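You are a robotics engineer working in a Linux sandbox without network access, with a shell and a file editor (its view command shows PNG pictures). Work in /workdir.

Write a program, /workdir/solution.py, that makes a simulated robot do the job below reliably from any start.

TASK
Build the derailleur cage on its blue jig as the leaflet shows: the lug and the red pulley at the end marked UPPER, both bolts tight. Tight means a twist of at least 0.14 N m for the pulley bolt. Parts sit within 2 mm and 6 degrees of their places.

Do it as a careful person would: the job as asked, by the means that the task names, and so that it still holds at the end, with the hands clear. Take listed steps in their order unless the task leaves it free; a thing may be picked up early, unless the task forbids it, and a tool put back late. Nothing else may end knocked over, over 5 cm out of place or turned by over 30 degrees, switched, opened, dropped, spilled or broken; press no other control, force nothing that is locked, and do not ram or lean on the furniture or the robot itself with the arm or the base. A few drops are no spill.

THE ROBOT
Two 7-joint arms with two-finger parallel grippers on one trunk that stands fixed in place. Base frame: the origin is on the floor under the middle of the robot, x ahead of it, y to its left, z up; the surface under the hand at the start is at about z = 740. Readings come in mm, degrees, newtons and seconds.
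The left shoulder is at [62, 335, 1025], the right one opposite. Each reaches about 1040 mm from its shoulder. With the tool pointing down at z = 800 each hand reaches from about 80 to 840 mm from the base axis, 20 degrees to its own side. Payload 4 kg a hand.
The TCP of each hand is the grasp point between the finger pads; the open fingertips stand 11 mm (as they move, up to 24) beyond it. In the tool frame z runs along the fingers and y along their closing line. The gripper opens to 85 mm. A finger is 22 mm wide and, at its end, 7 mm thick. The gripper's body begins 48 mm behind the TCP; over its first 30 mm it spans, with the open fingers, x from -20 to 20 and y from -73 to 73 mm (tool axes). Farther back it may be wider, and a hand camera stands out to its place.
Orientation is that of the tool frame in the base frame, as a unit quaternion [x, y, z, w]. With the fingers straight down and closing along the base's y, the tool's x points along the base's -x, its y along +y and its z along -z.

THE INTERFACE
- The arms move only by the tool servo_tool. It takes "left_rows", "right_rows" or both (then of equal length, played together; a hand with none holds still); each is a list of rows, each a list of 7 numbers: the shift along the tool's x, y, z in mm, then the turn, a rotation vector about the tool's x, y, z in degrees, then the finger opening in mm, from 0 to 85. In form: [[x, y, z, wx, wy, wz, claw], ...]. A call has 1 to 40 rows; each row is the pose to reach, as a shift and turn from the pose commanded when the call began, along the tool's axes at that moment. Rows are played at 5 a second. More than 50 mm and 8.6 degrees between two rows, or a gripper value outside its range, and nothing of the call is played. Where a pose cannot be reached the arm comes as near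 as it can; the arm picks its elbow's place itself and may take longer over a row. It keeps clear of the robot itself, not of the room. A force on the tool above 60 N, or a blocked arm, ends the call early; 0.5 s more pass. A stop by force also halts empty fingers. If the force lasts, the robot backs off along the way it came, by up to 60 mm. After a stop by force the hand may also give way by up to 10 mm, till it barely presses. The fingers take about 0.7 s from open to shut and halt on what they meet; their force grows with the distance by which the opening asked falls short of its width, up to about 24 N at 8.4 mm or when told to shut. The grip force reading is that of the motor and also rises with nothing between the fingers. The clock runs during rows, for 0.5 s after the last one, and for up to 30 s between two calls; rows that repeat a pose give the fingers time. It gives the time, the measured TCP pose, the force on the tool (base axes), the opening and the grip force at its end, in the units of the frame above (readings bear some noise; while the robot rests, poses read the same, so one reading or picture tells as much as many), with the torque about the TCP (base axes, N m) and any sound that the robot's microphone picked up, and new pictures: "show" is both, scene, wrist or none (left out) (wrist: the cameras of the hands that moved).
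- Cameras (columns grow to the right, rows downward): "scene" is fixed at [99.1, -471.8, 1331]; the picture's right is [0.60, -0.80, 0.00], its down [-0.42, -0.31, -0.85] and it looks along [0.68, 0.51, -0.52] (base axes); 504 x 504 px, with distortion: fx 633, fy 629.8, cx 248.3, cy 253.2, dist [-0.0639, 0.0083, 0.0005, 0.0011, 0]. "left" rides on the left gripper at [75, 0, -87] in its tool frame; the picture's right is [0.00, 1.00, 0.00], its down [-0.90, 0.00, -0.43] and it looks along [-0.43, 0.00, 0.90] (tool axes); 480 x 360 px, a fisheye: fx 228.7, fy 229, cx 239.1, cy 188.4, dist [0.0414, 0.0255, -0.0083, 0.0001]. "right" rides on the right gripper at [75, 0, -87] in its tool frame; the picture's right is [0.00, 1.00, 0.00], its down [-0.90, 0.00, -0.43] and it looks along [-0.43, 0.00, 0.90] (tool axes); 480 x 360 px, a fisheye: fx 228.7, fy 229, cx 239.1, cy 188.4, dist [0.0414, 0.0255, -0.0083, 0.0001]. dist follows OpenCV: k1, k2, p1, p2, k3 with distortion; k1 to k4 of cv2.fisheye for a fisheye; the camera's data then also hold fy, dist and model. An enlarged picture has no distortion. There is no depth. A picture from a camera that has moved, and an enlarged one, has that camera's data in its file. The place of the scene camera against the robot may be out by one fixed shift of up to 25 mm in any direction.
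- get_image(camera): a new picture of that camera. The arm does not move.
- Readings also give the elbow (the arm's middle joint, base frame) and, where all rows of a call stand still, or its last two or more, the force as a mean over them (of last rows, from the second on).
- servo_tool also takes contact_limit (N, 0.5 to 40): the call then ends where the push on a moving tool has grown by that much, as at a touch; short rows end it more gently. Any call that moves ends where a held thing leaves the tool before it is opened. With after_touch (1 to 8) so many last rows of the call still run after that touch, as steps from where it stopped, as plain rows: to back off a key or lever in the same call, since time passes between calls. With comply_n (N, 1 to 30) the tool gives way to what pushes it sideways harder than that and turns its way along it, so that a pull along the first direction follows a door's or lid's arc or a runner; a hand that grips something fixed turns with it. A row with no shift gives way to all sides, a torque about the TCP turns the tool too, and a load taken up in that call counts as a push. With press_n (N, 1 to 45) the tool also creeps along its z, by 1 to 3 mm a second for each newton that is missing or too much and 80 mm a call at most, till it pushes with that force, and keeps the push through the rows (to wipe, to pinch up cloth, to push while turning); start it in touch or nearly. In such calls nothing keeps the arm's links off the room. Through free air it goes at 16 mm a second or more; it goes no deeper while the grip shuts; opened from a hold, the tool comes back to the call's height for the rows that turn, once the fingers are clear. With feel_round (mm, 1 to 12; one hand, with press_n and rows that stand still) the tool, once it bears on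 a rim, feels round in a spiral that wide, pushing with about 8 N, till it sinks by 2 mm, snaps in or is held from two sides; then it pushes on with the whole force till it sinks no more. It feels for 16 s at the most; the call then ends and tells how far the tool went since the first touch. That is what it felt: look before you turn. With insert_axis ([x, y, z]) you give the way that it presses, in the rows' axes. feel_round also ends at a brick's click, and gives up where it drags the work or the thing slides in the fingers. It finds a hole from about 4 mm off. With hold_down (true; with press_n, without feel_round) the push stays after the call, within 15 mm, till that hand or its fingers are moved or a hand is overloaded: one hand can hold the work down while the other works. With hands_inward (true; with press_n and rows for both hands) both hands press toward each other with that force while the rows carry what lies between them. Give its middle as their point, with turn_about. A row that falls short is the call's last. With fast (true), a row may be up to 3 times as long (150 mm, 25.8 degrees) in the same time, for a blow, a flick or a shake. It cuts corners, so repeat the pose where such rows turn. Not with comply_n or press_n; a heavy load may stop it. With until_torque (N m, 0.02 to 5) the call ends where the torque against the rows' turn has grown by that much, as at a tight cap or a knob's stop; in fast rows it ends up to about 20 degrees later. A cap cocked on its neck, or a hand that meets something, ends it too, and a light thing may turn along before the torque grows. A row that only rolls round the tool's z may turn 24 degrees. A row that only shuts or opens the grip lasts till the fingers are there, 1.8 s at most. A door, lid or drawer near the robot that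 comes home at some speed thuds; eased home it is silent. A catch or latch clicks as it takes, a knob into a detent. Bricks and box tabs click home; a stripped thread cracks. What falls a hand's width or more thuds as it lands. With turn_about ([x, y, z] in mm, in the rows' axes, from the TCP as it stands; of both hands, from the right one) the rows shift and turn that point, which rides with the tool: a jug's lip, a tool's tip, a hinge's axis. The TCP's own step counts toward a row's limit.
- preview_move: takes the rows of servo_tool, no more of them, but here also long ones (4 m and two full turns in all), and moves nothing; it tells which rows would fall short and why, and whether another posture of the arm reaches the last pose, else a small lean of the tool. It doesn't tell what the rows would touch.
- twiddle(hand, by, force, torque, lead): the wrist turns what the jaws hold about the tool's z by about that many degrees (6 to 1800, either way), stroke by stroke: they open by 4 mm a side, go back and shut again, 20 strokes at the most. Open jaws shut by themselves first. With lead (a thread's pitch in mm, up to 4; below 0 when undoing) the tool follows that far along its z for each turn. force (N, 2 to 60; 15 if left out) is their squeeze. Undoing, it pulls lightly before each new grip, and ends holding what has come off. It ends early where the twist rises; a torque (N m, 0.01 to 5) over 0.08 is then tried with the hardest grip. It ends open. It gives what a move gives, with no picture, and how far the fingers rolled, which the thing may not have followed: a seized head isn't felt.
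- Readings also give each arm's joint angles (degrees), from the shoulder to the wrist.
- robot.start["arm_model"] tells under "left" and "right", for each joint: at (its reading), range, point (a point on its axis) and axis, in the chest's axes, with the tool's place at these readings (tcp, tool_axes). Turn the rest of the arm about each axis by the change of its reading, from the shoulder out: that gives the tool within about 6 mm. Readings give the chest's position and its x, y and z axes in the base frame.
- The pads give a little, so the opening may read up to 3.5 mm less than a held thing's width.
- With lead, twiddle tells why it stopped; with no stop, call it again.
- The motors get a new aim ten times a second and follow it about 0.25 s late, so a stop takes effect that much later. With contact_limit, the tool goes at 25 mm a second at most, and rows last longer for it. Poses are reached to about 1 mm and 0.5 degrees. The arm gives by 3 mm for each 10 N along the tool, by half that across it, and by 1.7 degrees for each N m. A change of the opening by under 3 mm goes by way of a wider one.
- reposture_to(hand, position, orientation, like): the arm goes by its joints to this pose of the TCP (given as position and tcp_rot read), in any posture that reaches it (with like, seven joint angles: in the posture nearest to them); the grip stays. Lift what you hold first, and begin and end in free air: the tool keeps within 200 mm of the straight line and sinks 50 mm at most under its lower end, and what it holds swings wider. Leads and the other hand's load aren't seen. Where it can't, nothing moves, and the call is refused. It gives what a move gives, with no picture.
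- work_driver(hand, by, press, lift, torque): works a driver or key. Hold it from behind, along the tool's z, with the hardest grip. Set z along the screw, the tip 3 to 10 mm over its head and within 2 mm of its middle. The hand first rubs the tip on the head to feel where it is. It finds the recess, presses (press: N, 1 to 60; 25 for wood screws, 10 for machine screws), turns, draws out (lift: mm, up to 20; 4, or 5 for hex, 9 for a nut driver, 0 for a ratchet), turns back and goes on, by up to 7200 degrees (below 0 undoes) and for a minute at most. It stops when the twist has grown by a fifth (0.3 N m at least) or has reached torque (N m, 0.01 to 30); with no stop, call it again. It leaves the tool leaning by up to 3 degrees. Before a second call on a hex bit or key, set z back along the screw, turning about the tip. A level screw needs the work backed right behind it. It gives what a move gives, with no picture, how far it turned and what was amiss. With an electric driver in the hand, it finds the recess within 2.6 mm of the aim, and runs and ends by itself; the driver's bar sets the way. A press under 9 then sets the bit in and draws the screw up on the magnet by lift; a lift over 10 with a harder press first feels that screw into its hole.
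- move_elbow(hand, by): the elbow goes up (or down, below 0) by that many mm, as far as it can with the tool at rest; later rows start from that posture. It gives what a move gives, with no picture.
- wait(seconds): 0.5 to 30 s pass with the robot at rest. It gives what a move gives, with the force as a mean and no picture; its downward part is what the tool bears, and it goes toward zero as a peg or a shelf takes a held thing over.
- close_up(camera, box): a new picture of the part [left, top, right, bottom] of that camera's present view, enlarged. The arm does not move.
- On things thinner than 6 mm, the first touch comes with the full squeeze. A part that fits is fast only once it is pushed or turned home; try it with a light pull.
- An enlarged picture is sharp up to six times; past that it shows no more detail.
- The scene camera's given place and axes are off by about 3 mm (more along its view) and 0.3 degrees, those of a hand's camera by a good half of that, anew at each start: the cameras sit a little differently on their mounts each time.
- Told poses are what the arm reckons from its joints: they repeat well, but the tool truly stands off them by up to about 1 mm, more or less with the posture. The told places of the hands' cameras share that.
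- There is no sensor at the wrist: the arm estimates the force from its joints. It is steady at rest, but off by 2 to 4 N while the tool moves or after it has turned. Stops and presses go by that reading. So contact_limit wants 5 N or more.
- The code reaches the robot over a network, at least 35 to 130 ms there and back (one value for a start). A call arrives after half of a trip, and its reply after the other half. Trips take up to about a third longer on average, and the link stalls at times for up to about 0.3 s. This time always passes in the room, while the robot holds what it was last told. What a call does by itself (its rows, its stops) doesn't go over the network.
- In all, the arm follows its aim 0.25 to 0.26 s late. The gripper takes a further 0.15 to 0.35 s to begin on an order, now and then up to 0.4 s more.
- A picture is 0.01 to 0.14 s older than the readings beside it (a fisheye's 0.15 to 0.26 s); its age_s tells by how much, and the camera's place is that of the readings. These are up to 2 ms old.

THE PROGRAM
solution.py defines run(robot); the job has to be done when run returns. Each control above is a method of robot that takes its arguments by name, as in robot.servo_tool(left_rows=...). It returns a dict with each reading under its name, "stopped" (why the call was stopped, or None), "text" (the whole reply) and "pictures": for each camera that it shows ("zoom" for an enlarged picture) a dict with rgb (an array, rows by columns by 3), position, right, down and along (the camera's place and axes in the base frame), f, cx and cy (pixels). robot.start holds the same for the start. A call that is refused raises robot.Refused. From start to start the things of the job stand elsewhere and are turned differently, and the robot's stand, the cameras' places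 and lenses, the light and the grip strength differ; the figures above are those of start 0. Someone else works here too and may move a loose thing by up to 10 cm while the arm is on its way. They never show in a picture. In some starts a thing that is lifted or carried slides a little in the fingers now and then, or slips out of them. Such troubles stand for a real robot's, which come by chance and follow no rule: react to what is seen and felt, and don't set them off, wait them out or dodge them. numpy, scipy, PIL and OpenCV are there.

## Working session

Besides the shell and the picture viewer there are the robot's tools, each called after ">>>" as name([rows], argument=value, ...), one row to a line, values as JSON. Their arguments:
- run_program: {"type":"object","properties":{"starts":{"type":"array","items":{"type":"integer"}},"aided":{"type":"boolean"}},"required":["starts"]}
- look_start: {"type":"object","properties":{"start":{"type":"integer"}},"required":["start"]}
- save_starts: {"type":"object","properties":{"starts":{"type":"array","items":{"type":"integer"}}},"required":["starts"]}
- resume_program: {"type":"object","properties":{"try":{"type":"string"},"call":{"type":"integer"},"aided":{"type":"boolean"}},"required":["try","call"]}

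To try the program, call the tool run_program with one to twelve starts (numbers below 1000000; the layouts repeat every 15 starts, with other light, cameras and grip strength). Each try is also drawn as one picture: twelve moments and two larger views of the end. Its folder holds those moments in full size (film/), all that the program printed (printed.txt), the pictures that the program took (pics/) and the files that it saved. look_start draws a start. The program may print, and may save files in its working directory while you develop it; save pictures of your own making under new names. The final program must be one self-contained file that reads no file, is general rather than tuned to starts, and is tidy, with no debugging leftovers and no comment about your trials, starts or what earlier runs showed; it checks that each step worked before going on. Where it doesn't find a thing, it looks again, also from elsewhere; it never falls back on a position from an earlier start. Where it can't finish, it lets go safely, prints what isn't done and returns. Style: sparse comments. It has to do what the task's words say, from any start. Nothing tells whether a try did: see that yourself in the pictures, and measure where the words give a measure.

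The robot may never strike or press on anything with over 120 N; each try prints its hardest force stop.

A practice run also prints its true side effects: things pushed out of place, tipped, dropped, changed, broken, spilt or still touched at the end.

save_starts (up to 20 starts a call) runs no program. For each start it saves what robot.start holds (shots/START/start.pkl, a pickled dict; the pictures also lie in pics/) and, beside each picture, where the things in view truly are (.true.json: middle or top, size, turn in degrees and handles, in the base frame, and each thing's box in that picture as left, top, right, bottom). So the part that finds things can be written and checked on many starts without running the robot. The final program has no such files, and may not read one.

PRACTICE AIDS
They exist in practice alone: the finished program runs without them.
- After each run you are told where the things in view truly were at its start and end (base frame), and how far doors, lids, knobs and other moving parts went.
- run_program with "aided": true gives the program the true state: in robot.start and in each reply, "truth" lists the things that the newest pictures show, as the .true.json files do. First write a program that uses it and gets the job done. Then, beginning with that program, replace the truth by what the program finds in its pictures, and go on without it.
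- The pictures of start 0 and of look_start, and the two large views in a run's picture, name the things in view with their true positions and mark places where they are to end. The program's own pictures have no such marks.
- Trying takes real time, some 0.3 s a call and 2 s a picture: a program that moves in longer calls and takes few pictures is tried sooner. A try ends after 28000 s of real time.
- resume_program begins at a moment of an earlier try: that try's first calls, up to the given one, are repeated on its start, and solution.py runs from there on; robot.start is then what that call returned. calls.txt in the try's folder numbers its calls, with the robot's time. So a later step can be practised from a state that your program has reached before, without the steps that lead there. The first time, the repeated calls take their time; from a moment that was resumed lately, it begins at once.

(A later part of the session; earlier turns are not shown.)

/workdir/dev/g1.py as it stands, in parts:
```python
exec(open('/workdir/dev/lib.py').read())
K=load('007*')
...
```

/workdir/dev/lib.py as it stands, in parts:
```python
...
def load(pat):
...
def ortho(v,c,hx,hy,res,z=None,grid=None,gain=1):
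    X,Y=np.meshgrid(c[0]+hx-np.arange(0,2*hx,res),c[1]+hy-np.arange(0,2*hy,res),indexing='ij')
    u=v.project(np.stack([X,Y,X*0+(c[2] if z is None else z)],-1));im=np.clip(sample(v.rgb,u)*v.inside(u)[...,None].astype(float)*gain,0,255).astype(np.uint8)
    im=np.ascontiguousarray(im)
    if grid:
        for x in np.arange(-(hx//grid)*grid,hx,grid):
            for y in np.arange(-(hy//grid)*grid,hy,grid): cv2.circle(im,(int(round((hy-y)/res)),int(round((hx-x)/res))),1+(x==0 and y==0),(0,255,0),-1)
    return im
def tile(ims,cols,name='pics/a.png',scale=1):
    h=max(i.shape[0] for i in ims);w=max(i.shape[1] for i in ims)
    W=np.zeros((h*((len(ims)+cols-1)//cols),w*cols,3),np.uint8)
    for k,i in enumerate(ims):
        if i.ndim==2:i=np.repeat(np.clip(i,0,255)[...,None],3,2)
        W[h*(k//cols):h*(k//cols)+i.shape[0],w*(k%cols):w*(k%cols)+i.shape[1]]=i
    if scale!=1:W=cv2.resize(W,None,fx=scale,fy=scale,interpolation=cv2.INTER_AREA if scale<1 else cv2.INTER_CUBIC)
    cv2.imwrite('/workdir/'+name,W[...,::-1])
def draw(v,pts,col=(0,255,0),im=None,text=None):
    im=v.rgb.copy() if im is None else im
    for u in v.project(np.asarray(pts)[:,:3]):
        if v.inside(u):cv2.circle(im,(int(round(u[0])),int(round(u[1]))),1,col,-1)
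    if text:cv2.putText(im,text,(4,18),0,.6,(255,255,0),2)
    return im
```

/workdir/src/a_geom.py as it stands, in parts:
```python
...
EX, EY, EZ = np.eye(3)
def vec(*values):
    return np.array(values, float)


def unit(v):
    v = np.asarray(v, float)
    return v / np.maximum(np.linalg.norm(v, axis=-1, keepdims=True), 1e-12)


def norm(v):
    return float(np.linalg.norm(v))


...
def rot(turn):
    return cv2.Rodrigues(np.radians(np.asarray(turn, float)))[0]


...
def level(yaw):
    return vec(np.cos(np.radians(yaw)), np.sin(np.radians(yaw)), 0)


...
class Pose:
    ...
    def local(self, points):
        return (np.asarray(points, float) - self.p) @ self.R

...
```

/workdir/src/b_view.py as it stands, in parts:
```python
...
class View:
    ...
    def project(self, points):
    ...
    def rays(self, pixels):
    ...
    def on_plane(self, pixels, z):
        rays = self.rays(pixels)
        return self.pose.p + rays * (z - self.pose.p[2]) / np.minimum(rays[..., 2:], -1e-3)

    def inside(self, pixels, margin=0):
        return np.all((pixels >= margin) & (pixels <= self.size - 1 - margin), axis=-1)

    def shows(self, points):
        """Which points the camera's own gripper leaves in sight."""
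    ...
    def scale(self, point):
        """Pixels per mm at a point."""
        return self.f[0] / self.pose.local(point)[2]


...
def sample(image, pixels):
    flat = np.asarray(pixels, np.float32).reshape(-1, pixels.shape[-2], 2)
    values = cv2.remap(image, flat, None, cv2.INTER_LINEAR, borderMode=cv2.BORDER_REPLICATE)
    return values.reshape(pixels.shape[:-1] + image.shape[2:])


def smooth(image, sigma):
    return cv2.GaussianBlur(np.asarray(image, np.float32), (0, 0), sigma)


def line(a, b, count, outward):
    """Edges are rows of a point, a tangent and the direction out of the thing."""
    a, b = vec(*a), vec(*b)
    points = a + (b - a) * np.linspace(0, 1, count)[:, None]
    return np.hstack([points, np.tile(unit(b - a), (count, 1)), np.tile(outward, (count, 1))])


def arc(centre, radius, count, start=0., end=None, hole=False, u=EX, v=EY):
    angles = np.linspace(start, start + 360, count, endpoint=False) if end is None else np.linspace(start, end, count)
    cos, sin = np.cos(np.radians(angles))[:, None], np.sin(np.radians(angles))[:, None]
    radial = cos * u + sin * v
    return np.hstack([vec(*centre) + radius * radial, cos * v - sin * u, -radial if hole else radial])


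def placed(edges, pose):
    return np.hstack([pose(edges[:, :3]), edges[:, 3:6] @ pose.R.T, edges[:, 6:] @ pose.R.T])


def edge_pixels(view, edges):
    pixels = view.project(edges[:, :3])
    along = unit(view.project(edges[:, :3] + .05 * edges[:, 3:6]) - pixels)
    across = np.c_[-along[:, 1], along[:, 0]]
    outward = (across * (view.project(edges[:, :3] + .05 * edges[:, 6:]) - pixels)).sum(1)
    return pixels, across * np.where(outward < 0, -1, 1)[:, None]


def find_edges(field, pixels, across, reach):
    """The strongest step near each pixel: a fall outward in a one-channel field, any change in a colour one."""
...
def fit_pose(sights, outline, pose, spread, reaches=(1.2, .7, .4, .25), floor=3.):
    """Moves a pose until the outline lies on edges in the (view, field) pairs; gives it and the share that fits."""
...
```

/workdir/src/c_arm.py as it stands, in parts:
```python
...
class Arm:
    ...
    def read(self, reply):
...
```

View /workdir/pics/a.png

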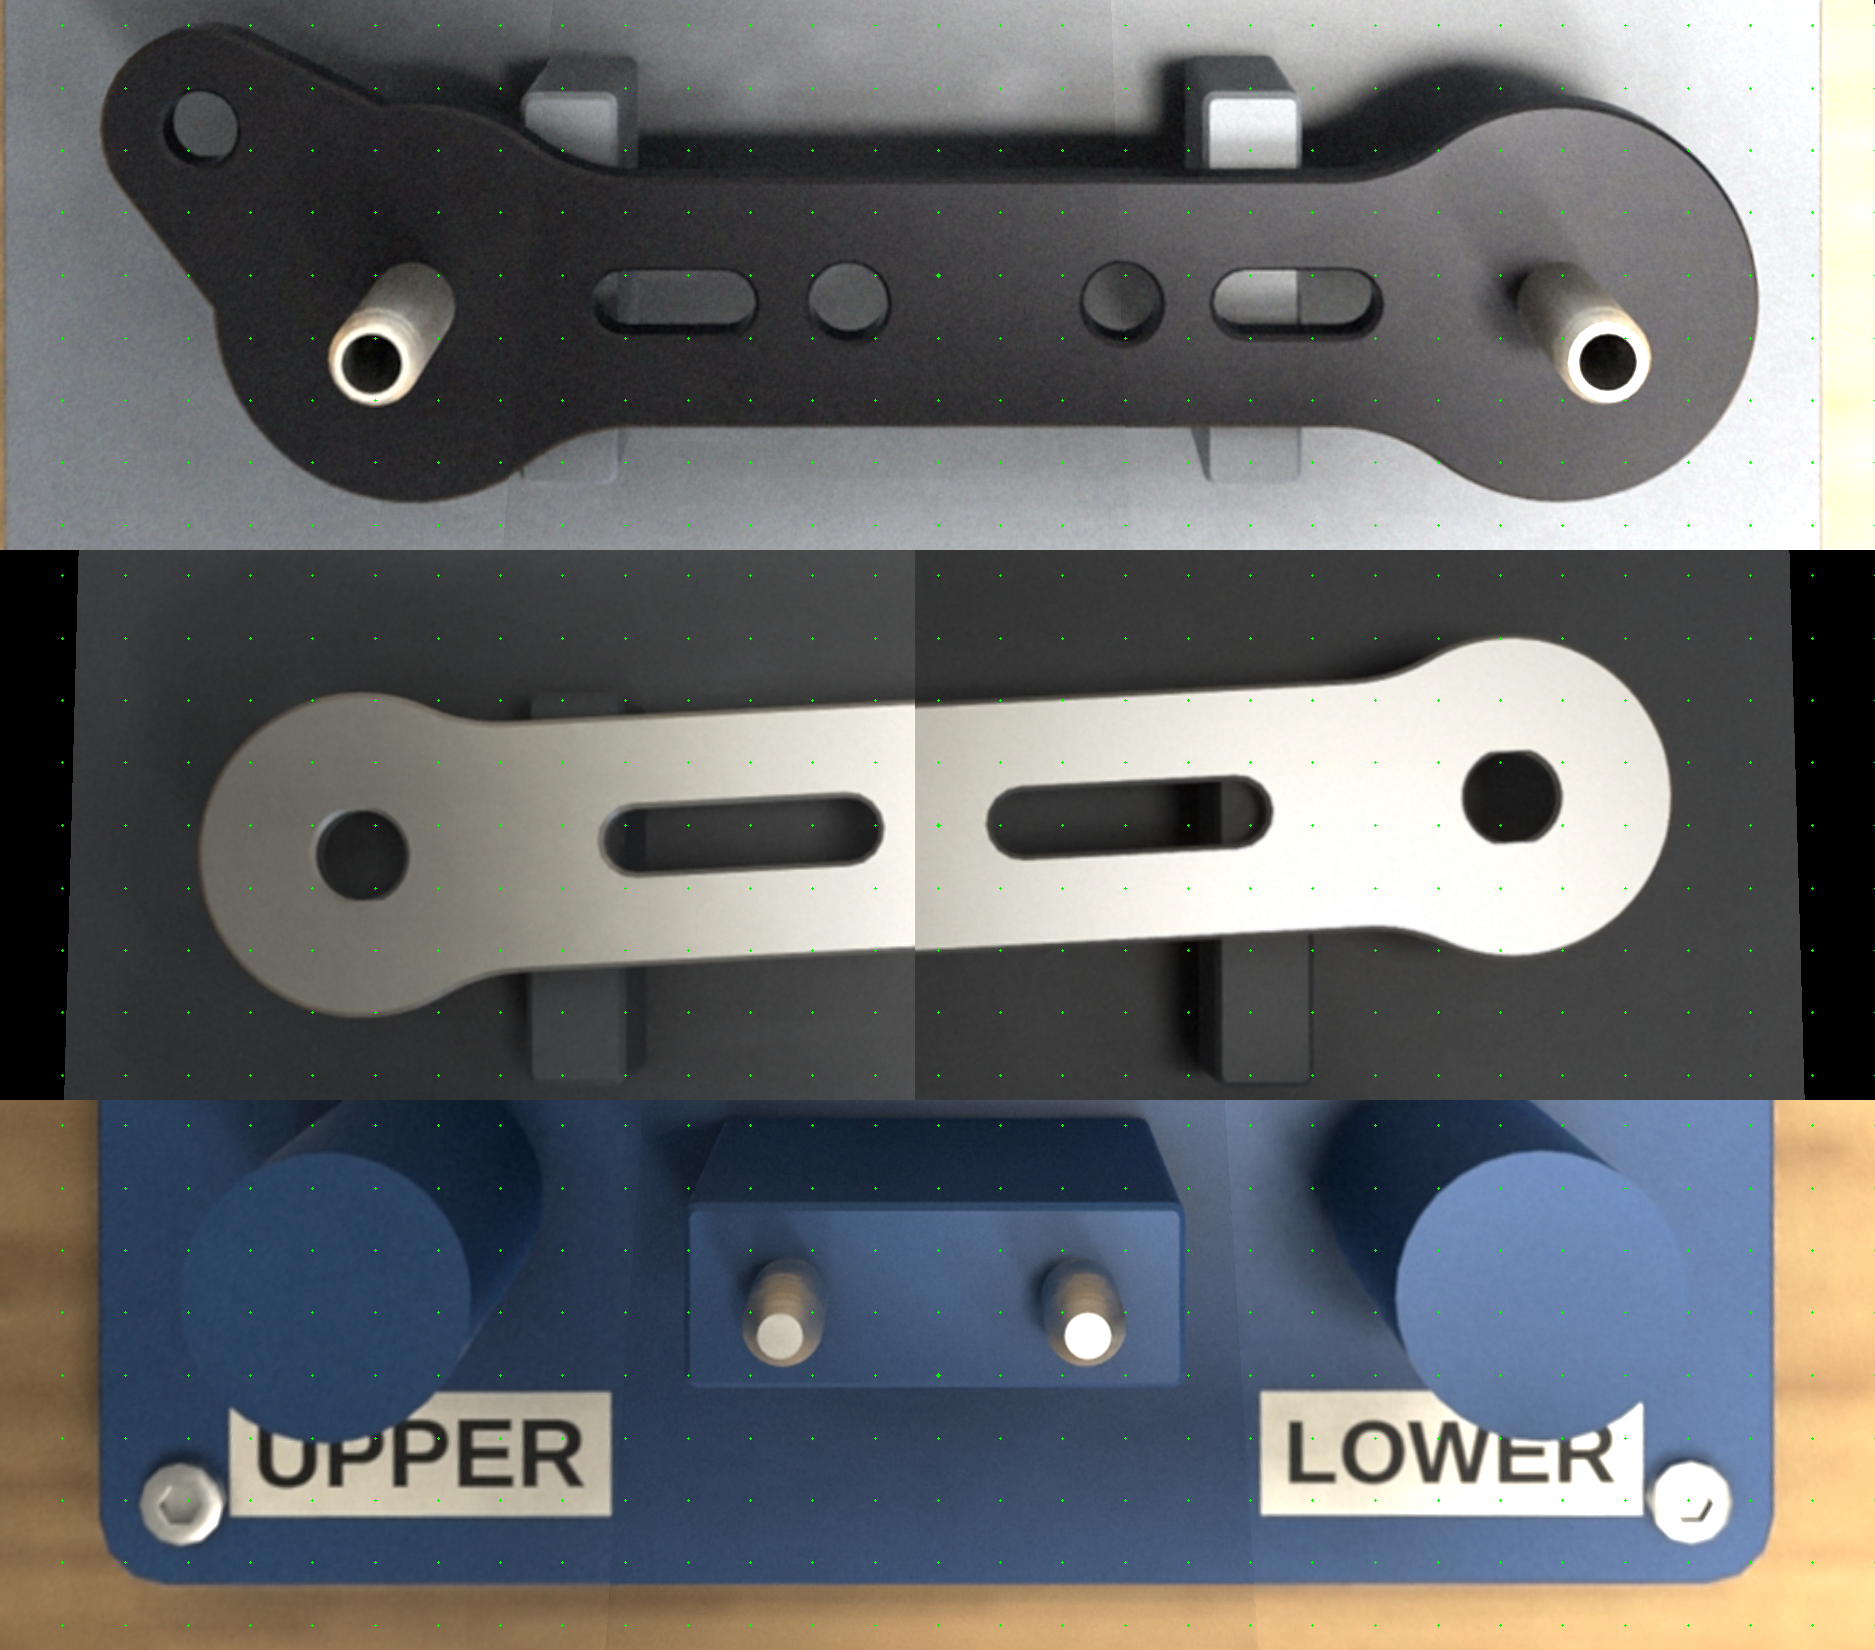

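View /workdir/pics/b.png

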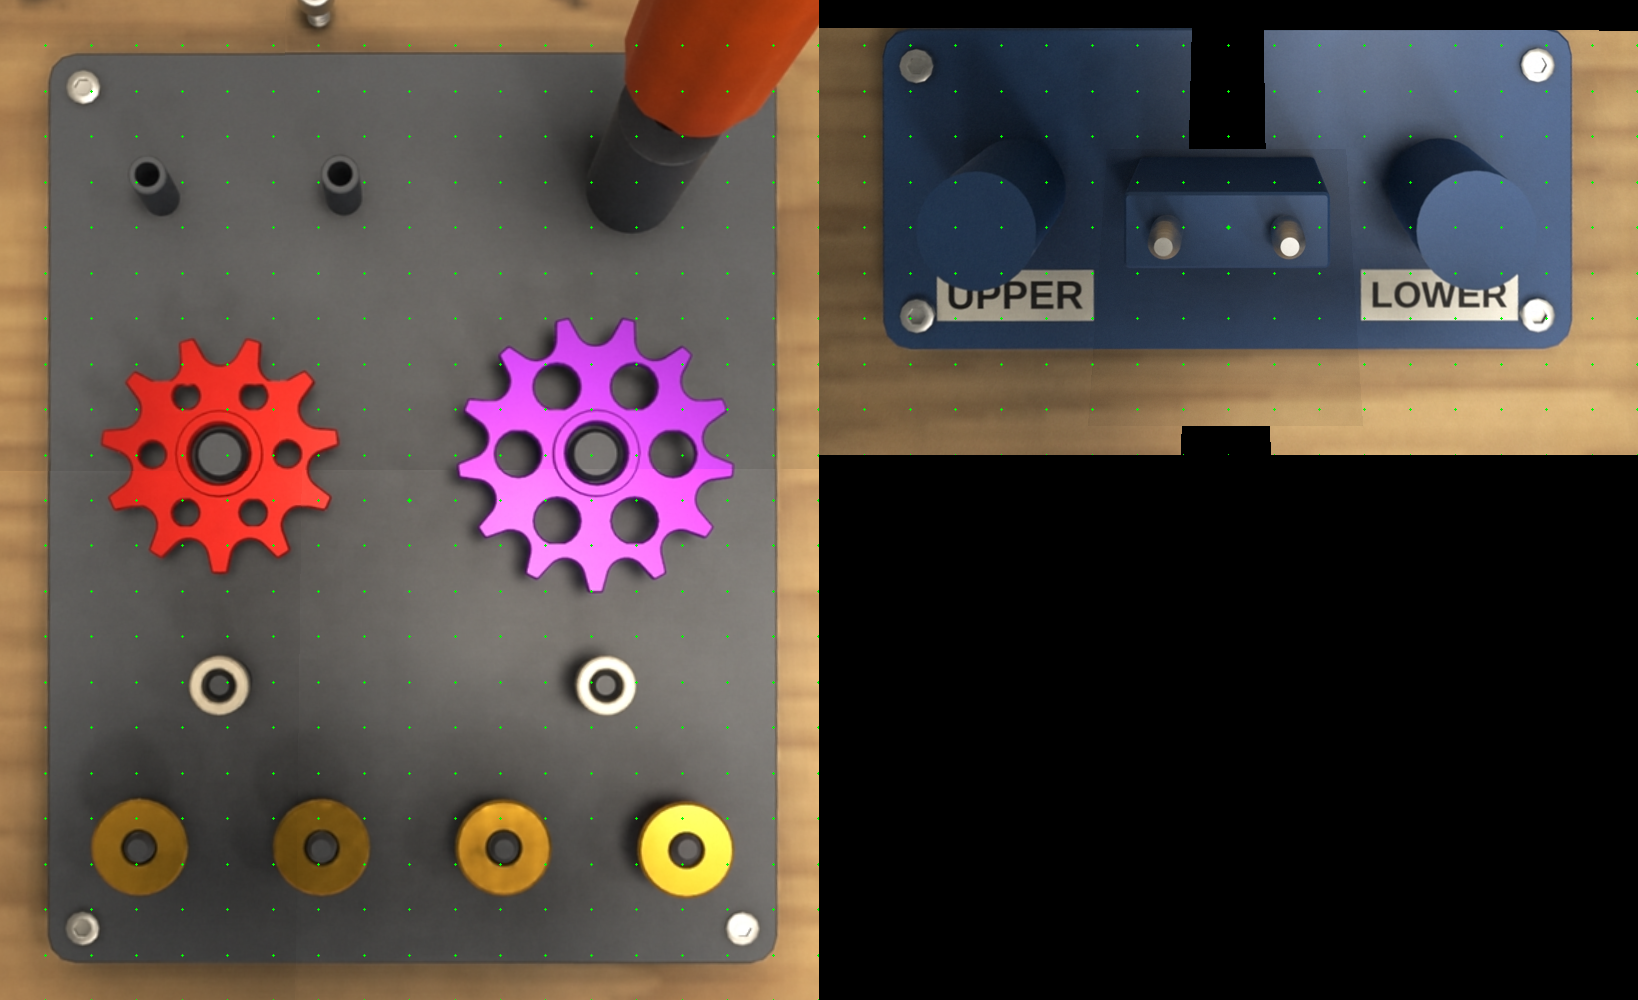

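```bash
cd /workdir; cat > dev/g2.py <<'E'
exec(open('/workdir/dev/lib.py').read())
from scipy.optimize import least_squares
K=load('007*')
def V(t):return [k['view'] for k in K if k['tag']==t]
def circ(vs,c,r,name,sign=0,reach=(.8,.4,.25),search=2):
    obs=[];cs=[]
    for v in vs:
        f=smooth(v.rgb,1) if sign==0 else sign*smooth(v.rgb.mean(2),1)
        e=arc(c,r,60);u,n=edge_pixels(v,e)
        G=np.stack(np.meshgrid(*[np.arange(-search,search+.01,.1)]*2,[0]),-1).reshape(-1,3)
        U=v.project(e[:,:3]+G[:,None]);d=sample(f,U-2*n)-sample(f,U+2*n)
        d=np.linalg.norm(d,axis=2) if d.ndim==3 else np.maximum(d,0)
        x=np.r_[vec(*c)+G[np.sqrt(d).mean(1).argmax()],r]
        for re in reach:
            e=arc(x[:3],x[3],60);u,n=edge_pixels(v,e);o,s=find_edges(f,u,n,re*v.scale(x[:3]))
            P=v.on_plane(u+o[:,None]*n,c[2])[s>3]
            q=least_squares(lambda q:np.linalg.norm(P[:,:2]-q[:2],axis=1)-q[2],x[[0,1,3]],loss='cauchy',f_scale=.05).x;x[[0,1,3]]=q
        cs.append(x.copy())
    A=0;b=0
    for v,x in zip(vs,cs):
        d=unit(x[:3]-v.pose.p);M=np.eye(3)-np.outer(d,d);A=A+M;b=b+M@v.pose.p
    C=np.linalg.solve(A,b)
    print(name,C,'r',vec(*[x[3]*(v.pose.p[2]-C[2])/(v.pose.p[2]-c[2]) for v,x in zip(vs,cs)]),'dev',np.concatenate([(v.on_plane(v.project(x[:3]),C[2])-C)[:2] for v,x in zip(vs,cs)]))
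O=V('outer');J=V('jig');I=V('inner')
circ(O[0::3],[598,264,774],2.1,'bore',-1);circ(O[2::3],[598,356,774],2.1,'bore',-1)
circ(O[0::3],[598,264,774],2.7,'top',1,(.25,.2),1);circ(O[2::3],[598,356,774],2.7,'top',1,(.25,.2),1)
circ(O[1::3],[598,321,763],3.4,'pinhole',0)
circ(J[0::3],[636,141,782],1.7,'pin',1);circ(J[0::3],[636,119,782],1.7,'pin',1)
circ(J[1::3],[636,84,774],11,'pillar',0);circ(J[2::3],[636,176,774],11,'pillar',0)
circ(J[1::3],[611,62.5,749],3.6,'screw',1);circ(J[2::3],[611,197.5,749],3.6,'screw',1);circ(J[2::3],[665,197.5,749],3.6,'screw',1)
circ(I[0::2],[700,268,763],3.8,'inner hole',-1);circ(I[1::2],[696,360,763],3.8,'inner hole',-1)
circ(V('bush'),[610,-15,765],3.6,'bush hole',-1);circ(V('bush'),[610,-15,765],5.4,'bush top',1,(.3,.2))
circ(V('shield'),[576,2,762],3.7,'shield hole',-1);circ(V('shield'),[576,2,762],10,'shield',1)
circ(V('red'),[658,-15,765],6.5,'red bore',-1);circ(V('purple'),[658,-93,765],6.5,'purple bore',-1)
circ(V('bolt'),[740,66,755],4,'bolt',0)
def mag(v,P,w,gain=1):
    u=v.project(vec(*P));s=v.scale(vec(*P));k=480/(2*w*s)
    return np.clip(cv2.warpAffine(v.rgb,np.array([[k,0,240-k*u[0]],[0,k,240-k*u[1]]]),(480,480),flags=cv2.INTER_CUBIC)*float(gain),0,255).astype(np.uint8)
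ims=[mag(O[0],[598,264,770],9,1.5),mag(O[2],[598,356,770],9,1.5),mag(J[0],[636,141,779],7,1.5),ortho(V('bush')[2],[610,-15,765],8,8,1/30,grid=1),
 ortho(V('shield')[2],[576,2,762],12,12,.05,grid=1),mag(V('shield')[0],[576,2,761],12),ortho(V('red')[2],[658-14,-15+6,764],12,12,.05,grid=1),ortho(V('purple')[0],[658-18,-93+6,764],12,12,.05,grid=1),
 mag(V('purple')[3],[658,-93,764],16),mag(V('purple')[3],[658,-73,764],12),ortho(V('bolt')[0],[740,66,755],6,6,.025,grid=1),mag(I[0],[700,268,763],15)]
tile(ims,4)
E
python3 dev/g2.py
```

```text
bore [598.64 263.66 773.77] r [2.22 2.2  2.21 2.21] dev [-0.11 -0.16 -0.07  0.46  0.11 -0.23  0.12 -0.08]
bore [598.47 356.03 773.59] r [2.23 2.22 2.24 2.23] dev [-0.13 -0.09 -0.1   0.2   0.06 -0.13  0.14  0.01]
top [598.64 263.66 773.77] r [2.84 2.86 2.86 2.87] dev [-0.1  -0.17 -0.07  0.45  0.11 -0.22  0.11 -0.09]
top [598.32 355.9  773.73] r [2.92 2.91 2.85 2.8 ] dev [-0.   -0.12  0.04  0.27  0.2  -0.05 -0.25 -0.13]
pinhole [598.57 320.81 762.15] r [3.12 3.12 3.31 3.57] dev [-0.16 -0.07 -0.06  0.41  0.09 -0.34  0.11 -0.01]
pin [637.6  141.37 778.42] r [1.49 1.94 1.7  2.17] dev [-1.37 -0.63 -0.21  0.1   1.2   0.62  0.35 -0.25]
pin [638.47 119.46 780.99] r [1.65 1.64 1.69 1.64] dev [-0.55  0.25  0.2  -0.33  0.17  0.05  0.2   0.05]
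pillar [638.15  84.64 773.91] r [11.03 11.12 11.07 11.03] dev [-0.25 -0.6  -0.76  0.69  0.55 -0.32  0.44  0.25]
pillar [638.26 176.83 772.79] r [11.08 11.39 11.14 11.16] dev [-0.41 -0.02 -0.18 -0.33  0.28  0.14  0.32  0.19]
screw [611.05  62.53 746.97] r [3.39 3.52 3.46 3.47] dev [-0.67  0.14  0.12 -0.17  0.3  -0.    0.25  0.07]
screw [610.95 198.28 746.98] r [3.63 3.62 3.62 3.6 ] dev [-0.46  0.09  0.05 -0.12  0.21  0.05  0.22  0.01]
screw [665.7  198.3  747.26] r [3.62 3.63 3.61 3.62] dev [-0.57  0.02  0.04 -0.12  0.24  0.03  0.31  0.03]
inner hole [700.42 268.08 762.21] r [4.   4.01 4.02] dev [ 0.46  0.14 -0.11 -0.24 -0.35  0.13]
inner hole [695.6  360.57 761.5 ] r [3.6  3.72 3.67] dev [ 0.51  0.05 -0.05 -0.12 -0.46  0.09]
bush hole [610.68 -15.36 765.41] r [3.56 3.54 3.54 3.54] dev [-0.22  0.11  0.23 -0.07 -0.39  0.07  0.41 -0.1 ]
bush top [610.61 -15.41 766.22] r [5.67 5.61 5.49 5.62] dev [-0.24  0.17  0.26 -0.2  -0.31  0.11  0.33 -0.07]
shield hole [576.51   1.64 762.78] r [3.71 3.89 3.91 3.91] dev [-0.21  0.06  0.15 -0.04 -0.34  0.1   0.43 -0.06]
shield [576.58   1.72 762.16] r [10.08 10.02 10.04  9.88] dev [-0.27  0.18  0.17 -0.12 -0.39  0.01  0.52  0.03]
red bore [658.76 -15.4  764.93] r [6.33 6.78 6.77 6.18] dev [-0.19  0.03  0.07 -0.02 -0.15 -0.02  0.27 -0.03]
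purple bore [658.7  -93.59 765.18] r [6.77 6.77 6.26 6.18] dev [ 0.02  0.07  0.1  -0.23 -0.42  0.22  0.28 -0.1 ]
bolt [739.97  66.05 750.55] r [3.79 3.79 3.75] dev [ 0.68  0.14 -0.29  0.02 -0.39 -0.16]
```

View /workdir/pics/a.png

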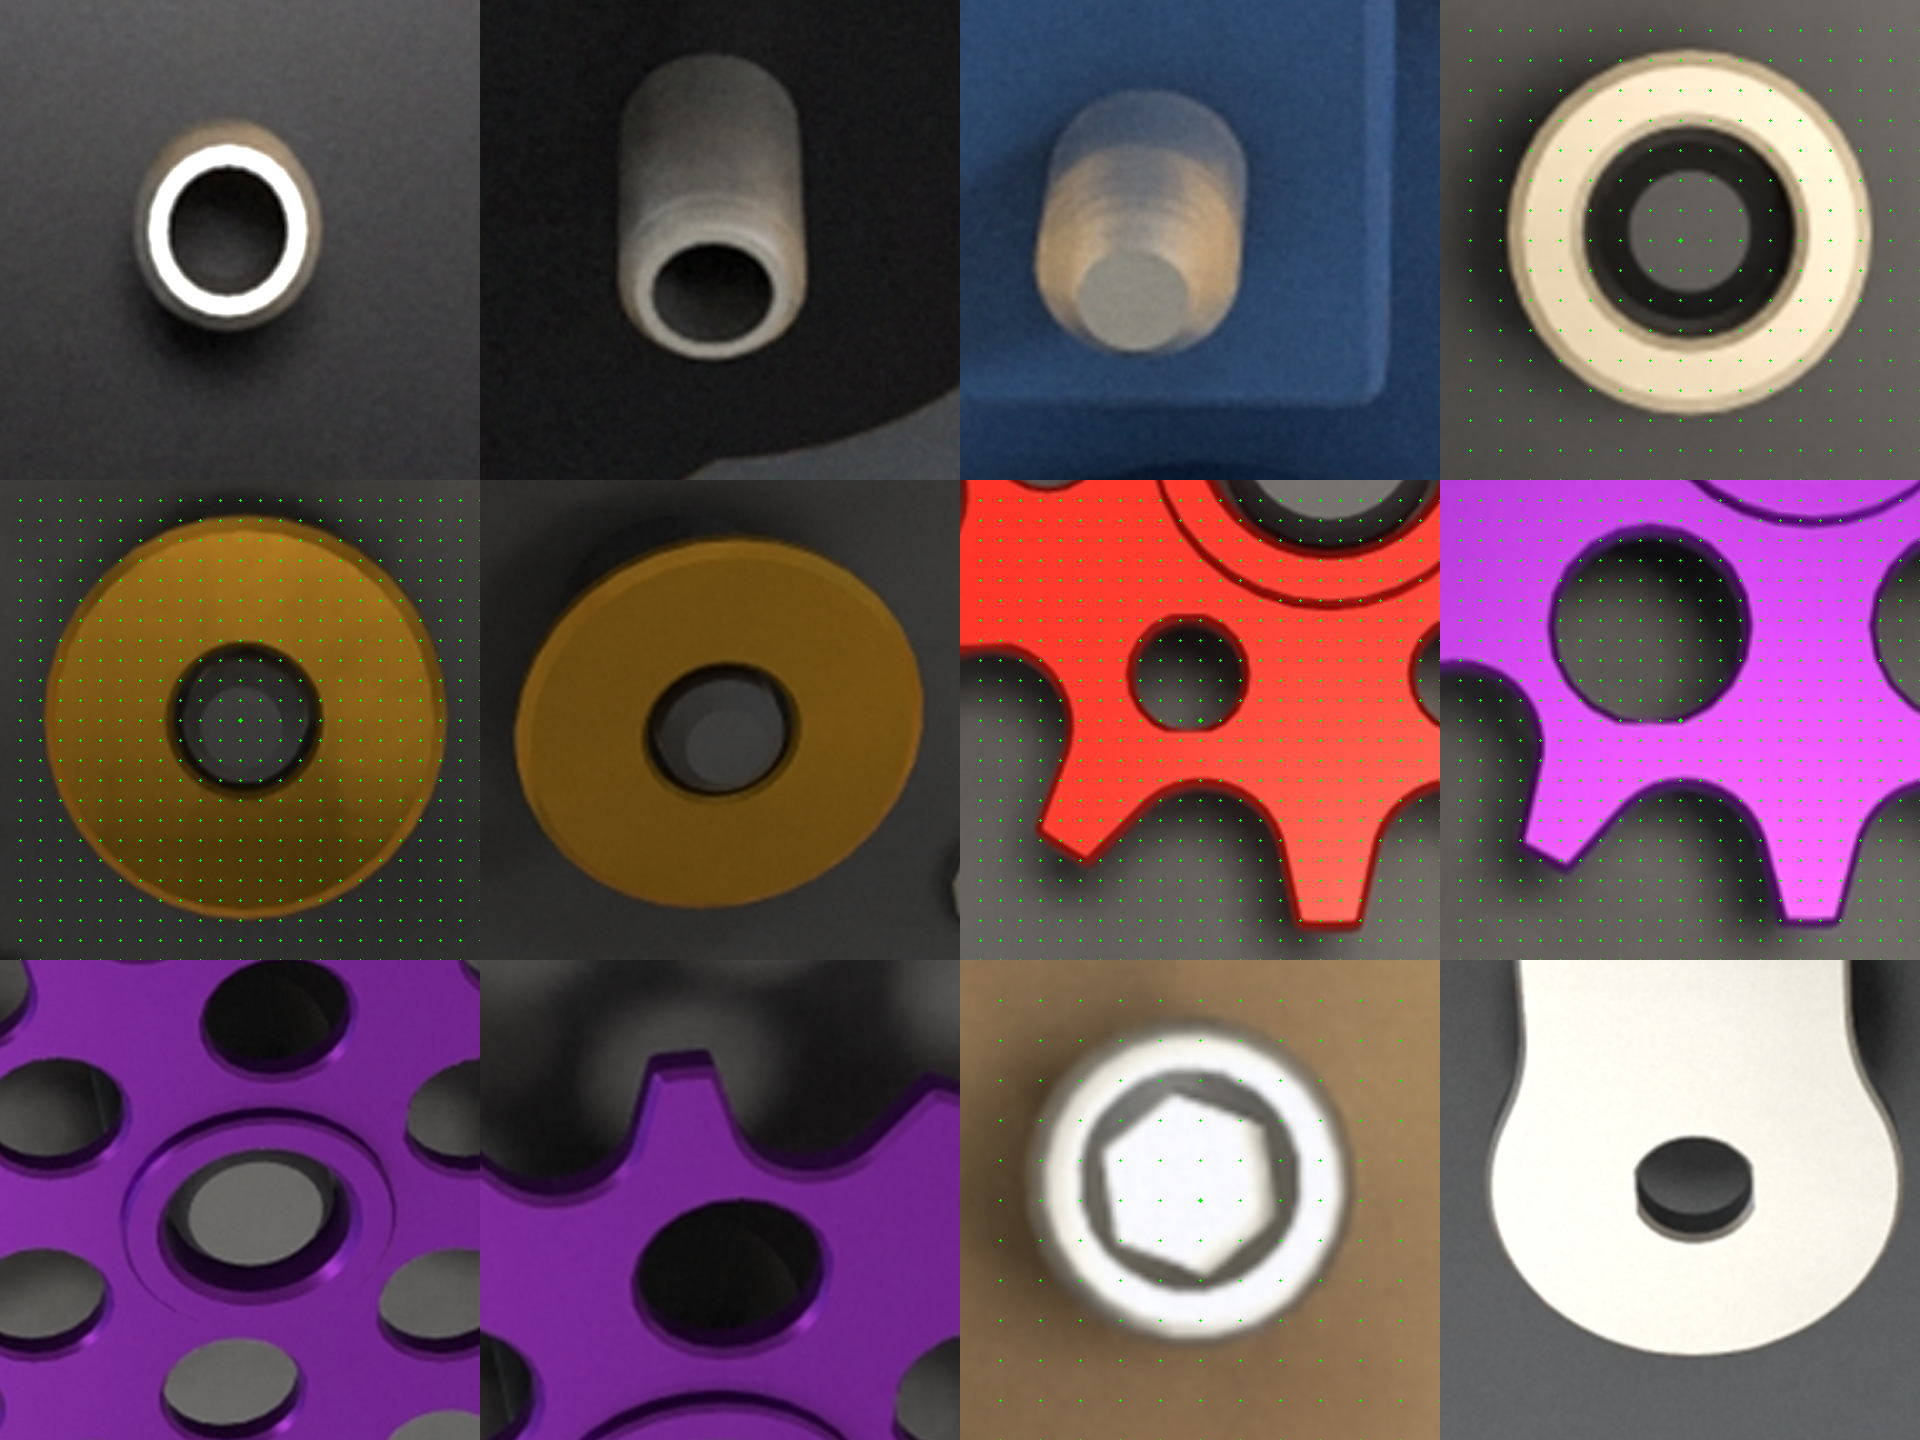

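```bash
cd /workdir; cat > src/d_parts.py <<'E'
# ---------------------------------------------------------------- shapes of the parts

POST_X, POST_TOP, POST_BORE = 46., 12.5, 2.21
PIN_X, PIN_TOP, JIG_SEAT, JIG_BASE = 11., 41.5, 34., 6.
BOLT_TIP = -12.


def silhouette(contour, eye, low, high, chamfer):
    """The edges at which a chamfered slab with this contour ends, seen from the eye."""
    outward = contour[:, 6:]
    above = eye[2] - (low + high) / 2 + 1e-6
    slope = -((eye - contour[:, :3]) * outward).sum(1) / above
    steep = abs(slope) < 1
    edges = contour.copy()
    edges[:, 2] = np.where(slope > 0, high - chamfer * steep, low + chamfer * steep)
    edges[:, :3] -= outward * chamfer * ~steep[:, None]
    edges[:, 6:] = unit(outward + slope[:, None] * EZ)
    return edges


def cylinder(eye, radius, low, high, chamfer, count=40, centre=(0, 0, 0)):
    edges = [silhouette(arc(centre, radius, count), eye, low, high, chamfer)]
    toward = unit(eye - centre)
    flank = int(norm(toward[:2]) * (high - low - 2 * chamfer) * count / (7 * radius))
    for side in (-1, 1) if flank > 1 else ():
        out = side * unit(np.cross(EZ, toward))
        foot = centre + radius * out
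        edges.append(line(foot + (low + chamfer) * EZ, foot + (high - chamfer) * EZ, flank, out))
    return np.vstack(edges)


def bore(eye, centre, radius, half, chamfer, count):
    edges = silhouette(arc(centre, radius, count, hole=True), eye, -half, half, chamfer)
    way = eye - edges[:, :3]
    mouth = edges[:, :2] + way[:, :2] * (np.sign(eye[2]) * half - edges[:, 2:3]) / (way[:, 2:] + 1e-6)
    return edges[np.linalg.norm(mouth - vec(*centre)[:2], axis=1) < radius + chamfer + .01]


def both_sides(x0, x1, y, count, hole=False):
    return np.vstack([line((x0, side * y, 0), (x1, side * y, 0), count, (-side if hole else side) * EY)
                      for side in (-1, 1)])


def shield_outline(eye):
    return np.vstack([cylinder(eye, 10, -.8, .8, .4, 60),
                      arc((0, 0, .8 * np.sign(eye[2])), 3.9, 16, hole=True)])


def bush_outline(eye):
    return np.vstack([cylinder(eye, 6, -2.5, 2.5, .45, 48), bore(eye, (0, 0, 0), 3.5, 2.5, .45, 20)])


def bolt_outline(eye):
    shank = cylinder(eye, 2, BOLT_TIP, -3, .4, 16)
    way = eye - shank[:, :3]
    under_head = shank[:, :2] + way[:, :2] * (-3 - shank[:, 2:3]) / (way[:, 2:] + 1e-6)
    seen = (shank[:, 2] < -4) & ((np.linalg.norm(under_head, axis=1) > 4.3) | (eye[2] < 0))
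    edges = [cylinder(eye, 4, -3, 3, .45, 40), shank[seen]]
    if unit(eye)[2] > .4:
        edges.append(arc((0, 0, 3), 2.7, 20, hole=True))
    return np.vstack(edges)


def pulley_outline(teeth, radius, window_ring, window):
    tooth = [line((radius, -.7, 0), (radius, .7, 0), 2, EX)]
    for side in (-1, 1):
        tooth.append(line((radius - .8, 1.68 * side, 0), (radius - 3.2, 2.2 * side, 0), 2, unit((.22, side, 0))))
    root = level(180 / teeth)
    tooth.append(arc((radius - 2.2) * root, 4, 3, 150 + 180 / teeth, 210 + 180 / teeth, hole=True))
    contour = np.vstack([placed(np.vstack(tooth), Pose(R=rot(360 * k / teeth * EZ))) for k in range(teeth)])

    def outline(eye):
        return silhouette(contour, eye, -1.1, 1.1, .3)
    return outline


def post_mouths(eye=None):
    return np.vstack([arc((side * POST_X, 0, POST_TOP), POST_BORE, 30, hole=True) for side in (-1, 1)])


OUTER_CONTOUR = np.vstack([both_sides(-28, 28, 10, 14), arc((-POST_X, 0, 0), 16, 30, 65, 295),
                           arc((POST_X, 0, 0), 16, 12, 10, 115), arc((62.8, -14.1, 0), 8, 12, -110, 30),
                           both_sides(21, 29, 2.6, 3, True), both_sides(-29, -21, 2.6, 3, True)])
INNER_CONTOUR = np.vstack([both_sides(-32, 32, 10, 14), arc((-POST_X, 0, 0), 13, 24, 70, 290),
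                           arc((POST_X, 0, 0), 13, 24, -110, 110),
                           both_sides(8, 23, 2.6, 5, True), both_sides(-23, -8, 2.6, 5, True)])


def outer_outline(eye):
    edges = silhouette(OUTER_CONTOUR, eye, -1.5, 1.5, .35)
    return np.vstack([edges, post_mouths()]) if unit(eye)[2] > .3 else edges


def inner_outline(eye):
    return np.vstack([silhouette(INNER_CONTOUR, eye, -1.5, 1.5, .35),
                      *(bore(eye, (side * POST_X, 0, 0), 3.6, 1.5, .35, 12) for side in (-1, 1))])


def slab_contour(x, y, count):
    ends = placed(both_sides(8 - y, y - 8, x, count), Pose(R=rot(90 * EZ)))
    return np.vstack([both_sides(8 - x, x - 8, y, count), ends])


def jig_outline(eye):
    edges = [silhouette(slab_contour(75, 35, 10), eye, 0, JIG_BASE, .5)]
    for side in (-1, 1):
        edges += [arc((side * POST_X, 0, JIG_SEAT), 11, 30), arc((side * PIN_X, 0, PIN_TOP), 1.65, 16),
                  cylinder(eye, 3, JIG_SEAT, PIN_TOP - 3, 0, 20, vec(side * PIN_X, 0, 0))]
    return np.vstack(edges)


class Kind:
    """A sort of part: its outline, the width gripped, half its height there, and half its length."""

    def __init__(self, name, outline, width, half, reach, teeth=0):
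        self.name, self.outline, self.teeth = name, outline, teeth
        self.width, self.half, self.reach = width, half, reach
        self.is_plate = reach > 50


SHIELD = Kind('dust shield', shield_outline, 20, .8, 10)
BUSH = Kind('bush', bush_outline, 12, 2.5, 6)
BOLT = Kind('bolt', bolt_outline, 8, 3, 4)
RED = Kind('red pulley', pulley_outline(11, 24.5, 14, 3), 49, 2.5, 24.5, 11)
PURPLE = Kind('purple pulley', pulley_outline(13, 28.5, 16, 4.8), 57, 2.5, 28.5, 13)
OUTER = Kind('outer plate', outer_outline, 20, 1.5, 68)
INNER = Kind('inner plate', inner_outline, 20, 1.5, 59)


E
cat >> src/b_view.py <<'E'
def slide_search(view, outline, poses, span, normal=EZ):
    """Slides each pose within a plane to where its outline meets the most contrast; best first, with scores."""
    scale = view.scale(poses[0].p)
    pitch = max(span * scale / 14, 2.)
    field = smooth(np.sqrt(view.rgb + 8.), .6 * pitch)
    ticks = np.arange(-span * scale, span * scale + pitch / 2, pitch)
    shifts = np.stack(np.meshgrid(ticks, ticks), -1).reshape(-1, 1, 2)
    results = []
    for pose in poses:
        edges = placed(outline(pose.local(view.pose.p)), pose)
        pixels, across = edge_pixels(view, edges)
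        keep = view.inside(pixels) & view.shows(edges[:, :3])
        if keep.sum() < 8:
            continue
        probes, across = pixels[keep] + shifts, pitch * across[keep]
        contrast = np.linalg.norm(sample(field, probes - across) - sample(field, probes + across), axis=2)
        scores = np.sqrt(contrast).mean(1)
        ray = view.rays(view.project(pose.p) + shifts[scores.argmax(), 0])
        point = view.pose.p + ray * ((pose.p - view.pose.p) @ normal) / (ray @ normal)
        results.append((float(scores.max()), Pose(point, pose.R)))
    return sorted(results, key=lambda result: -result[0])


def colour_sights(views):
    return [(view, smooth(16 * np.sqrt(view.rgb + 8.), 1.)) for view in views]


E
cat > dev/g3.py <<'E'
exec(open('/workdir/dev/lib.py').read())
import time
K=load('007*')
def V(t):return [k['view'] for k in K if k['tag']==t]
ims=[]
def test(name,groups,outline,p,yaw=0,span=4,sp=(5,5,5,.1,.1,3)):
    for gi,vs in enumerate(groups):
        t=time.time();pose=Pose(p,rot(yaw*EZ))
        s,pose=slide_search(vs[0],outline,[pose],span)[0]
        pose,sh=fit_pose(colour_sights(vs),outline,pose,sp)
        print(name,pose.p,round(pose.yaw,2),round(sh,2),round(s,2),'at z:',vs[0].on_plane(vs[0].project(pose.p),p[2])[:2],round(time.time()-t,2))
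        if gi==1:ims.append(draw(vs[0],placed(outline(pose.local(vs[0].pose.p)),pose)))
G=lambda t,n:[V(t)[i:i+n] for i in range(0,len(V(t)),n)]
test('shield',G('shield',1),shield_outline,[576,2,760.8])
test('bush',G('bush',1),bush_outline,[610,-15,762.5])
test('red',G('red',1),RED.outline,[658,-15,762.5],180)
test('purple',G('purple',1),PURPLE.outline,[658,-93,762.5],180)
test('bolt',G('bolt',1),bolt_outline,[740,66,752])
test('outer',G('outer',3),outer_outline,[598,310,761.5],90)
test('inner',G('inner',2),inner_outline,[698,314,761.5],93)
test('jig',G('jig',3),jig_outline,[638,130,740],90)
tile(ims,4)
E
python3 dev/g3.py
```

```text
shield [576.08   2.32 761.16] -0.0 0.95 1.97 at z: [575.99   2.49] 0.07
shield [575.49   1.78 760.01] -0.0 0.99 2.09 at z: [575.96   1.71] 0.04
shield [576.13   1.75 761.8 ] 0.0 1.0 1.94 at z: [575.9    1.84] 0.03
shield [574.5   -1.27 753.25] 0.0 0.78 2.15 at z: [576.39   0.94] 0.03
bush [610.49 -15.58 764.26] -0.0 0.94 2.44 at z: [610.44 -14.93] 0.03
bush [611.17 -15.42 763.99] 0.0 0.91 2.34 at z: [610.58 -15.44] 0.03
bush [610.32 -15.29 764.33] 0.0 0.88 2.76 at z: [610.26 -15.31] 0.03
bush [611.1  -15.22 763.92] 0.0 0.9 2.35 at z: [611.07 -15.8 ] 0.03
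red [657.97 -16.15 765.75] -179.99 0.95 1.63 at z: [658.81 -14.96] 0.03
red [659.01 -15.2  764.44] -179.94 0.85 1.97 at z: [658.8  -15.22] 0.03
red [658.62 -15.46 763.52] -179.77 0.76 2.17 at z: [658.88 -15.47] 0.03
red [658.35 -14.48 765.59] -179.96 0.93 1.76 at z: [659.23 -15.72] 0.03
purple [658.73 -93.53 763.07] 179.67 0.82 2.12 at z: [658.87 -93.58] 0.03
purple [658.73 -94.1  762.82] 179.4 0.74 2.11 at z: [658.7  -94.26] 0.02
purple [658.41 -93.69 763.47] 179.65 0.74 1.89 at z: [658.67 -94.16] 0.03
purple [659.13 -94.23 763.32] 179.52 0.7 1.74 at z: [659.36 -94.98] 0.03
bolt [741.18  66.16 739.3 ] 0.0 0.7 2.36 at z: [740.49  66.17] 0.02
bolt [739.86  65.76 740.35] 0.0 0.8 2.16 at z: [739.59  66.16] 0.02
bolt [739.46  66.59 744.67] 0.0 0.35 1.76 at z: [739.42  65.34] 0.03
outer [598.45 309.46 761.78] 90.11 0.95 2.63 at z: [598.45 309.55] 0.06
outer [598.61 310.16 761.35] 90.08 0.94 2.63 at z: [598.66 310.16] 0.05
outer [598.66 309.65 762.05] 90.14 0.97 2.5 at z: [598.66 309.63] 0.05
outer [598.71 310.15 761.98] 90.09 0.87 2.55 at z: [598.7  309.96] 0.05
inner [698.53 314.83 761.53] 92.92 0.84 2.72 at z: [698.53 314.82] 0.04
inner [698.05 314.24 761.5 ] 93.01 0.61 2.73 at z: [698.05 314.24] 0.03
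inner [697.62 314.46 760.95] 93.06 0.88 2.41 at z: [697.62 314.25] 0.04
jig [637.73 129.85 741.76] 90.01 0.65 1.36 at z: [637.83 130.43] 0.06
jig [639.07 130.24 740.52] 90.0 0.7 1.61 at z: [638.93 130.24] 0.06
jig [638.51 130.61 741.04] 90.14 0.78 1.82 at z: [638.58 130.61] 0.06
jig [638.54 131.31 741.  ] 90.09 0.71 1.48 at z: [638.58 130.98] 0.06
```

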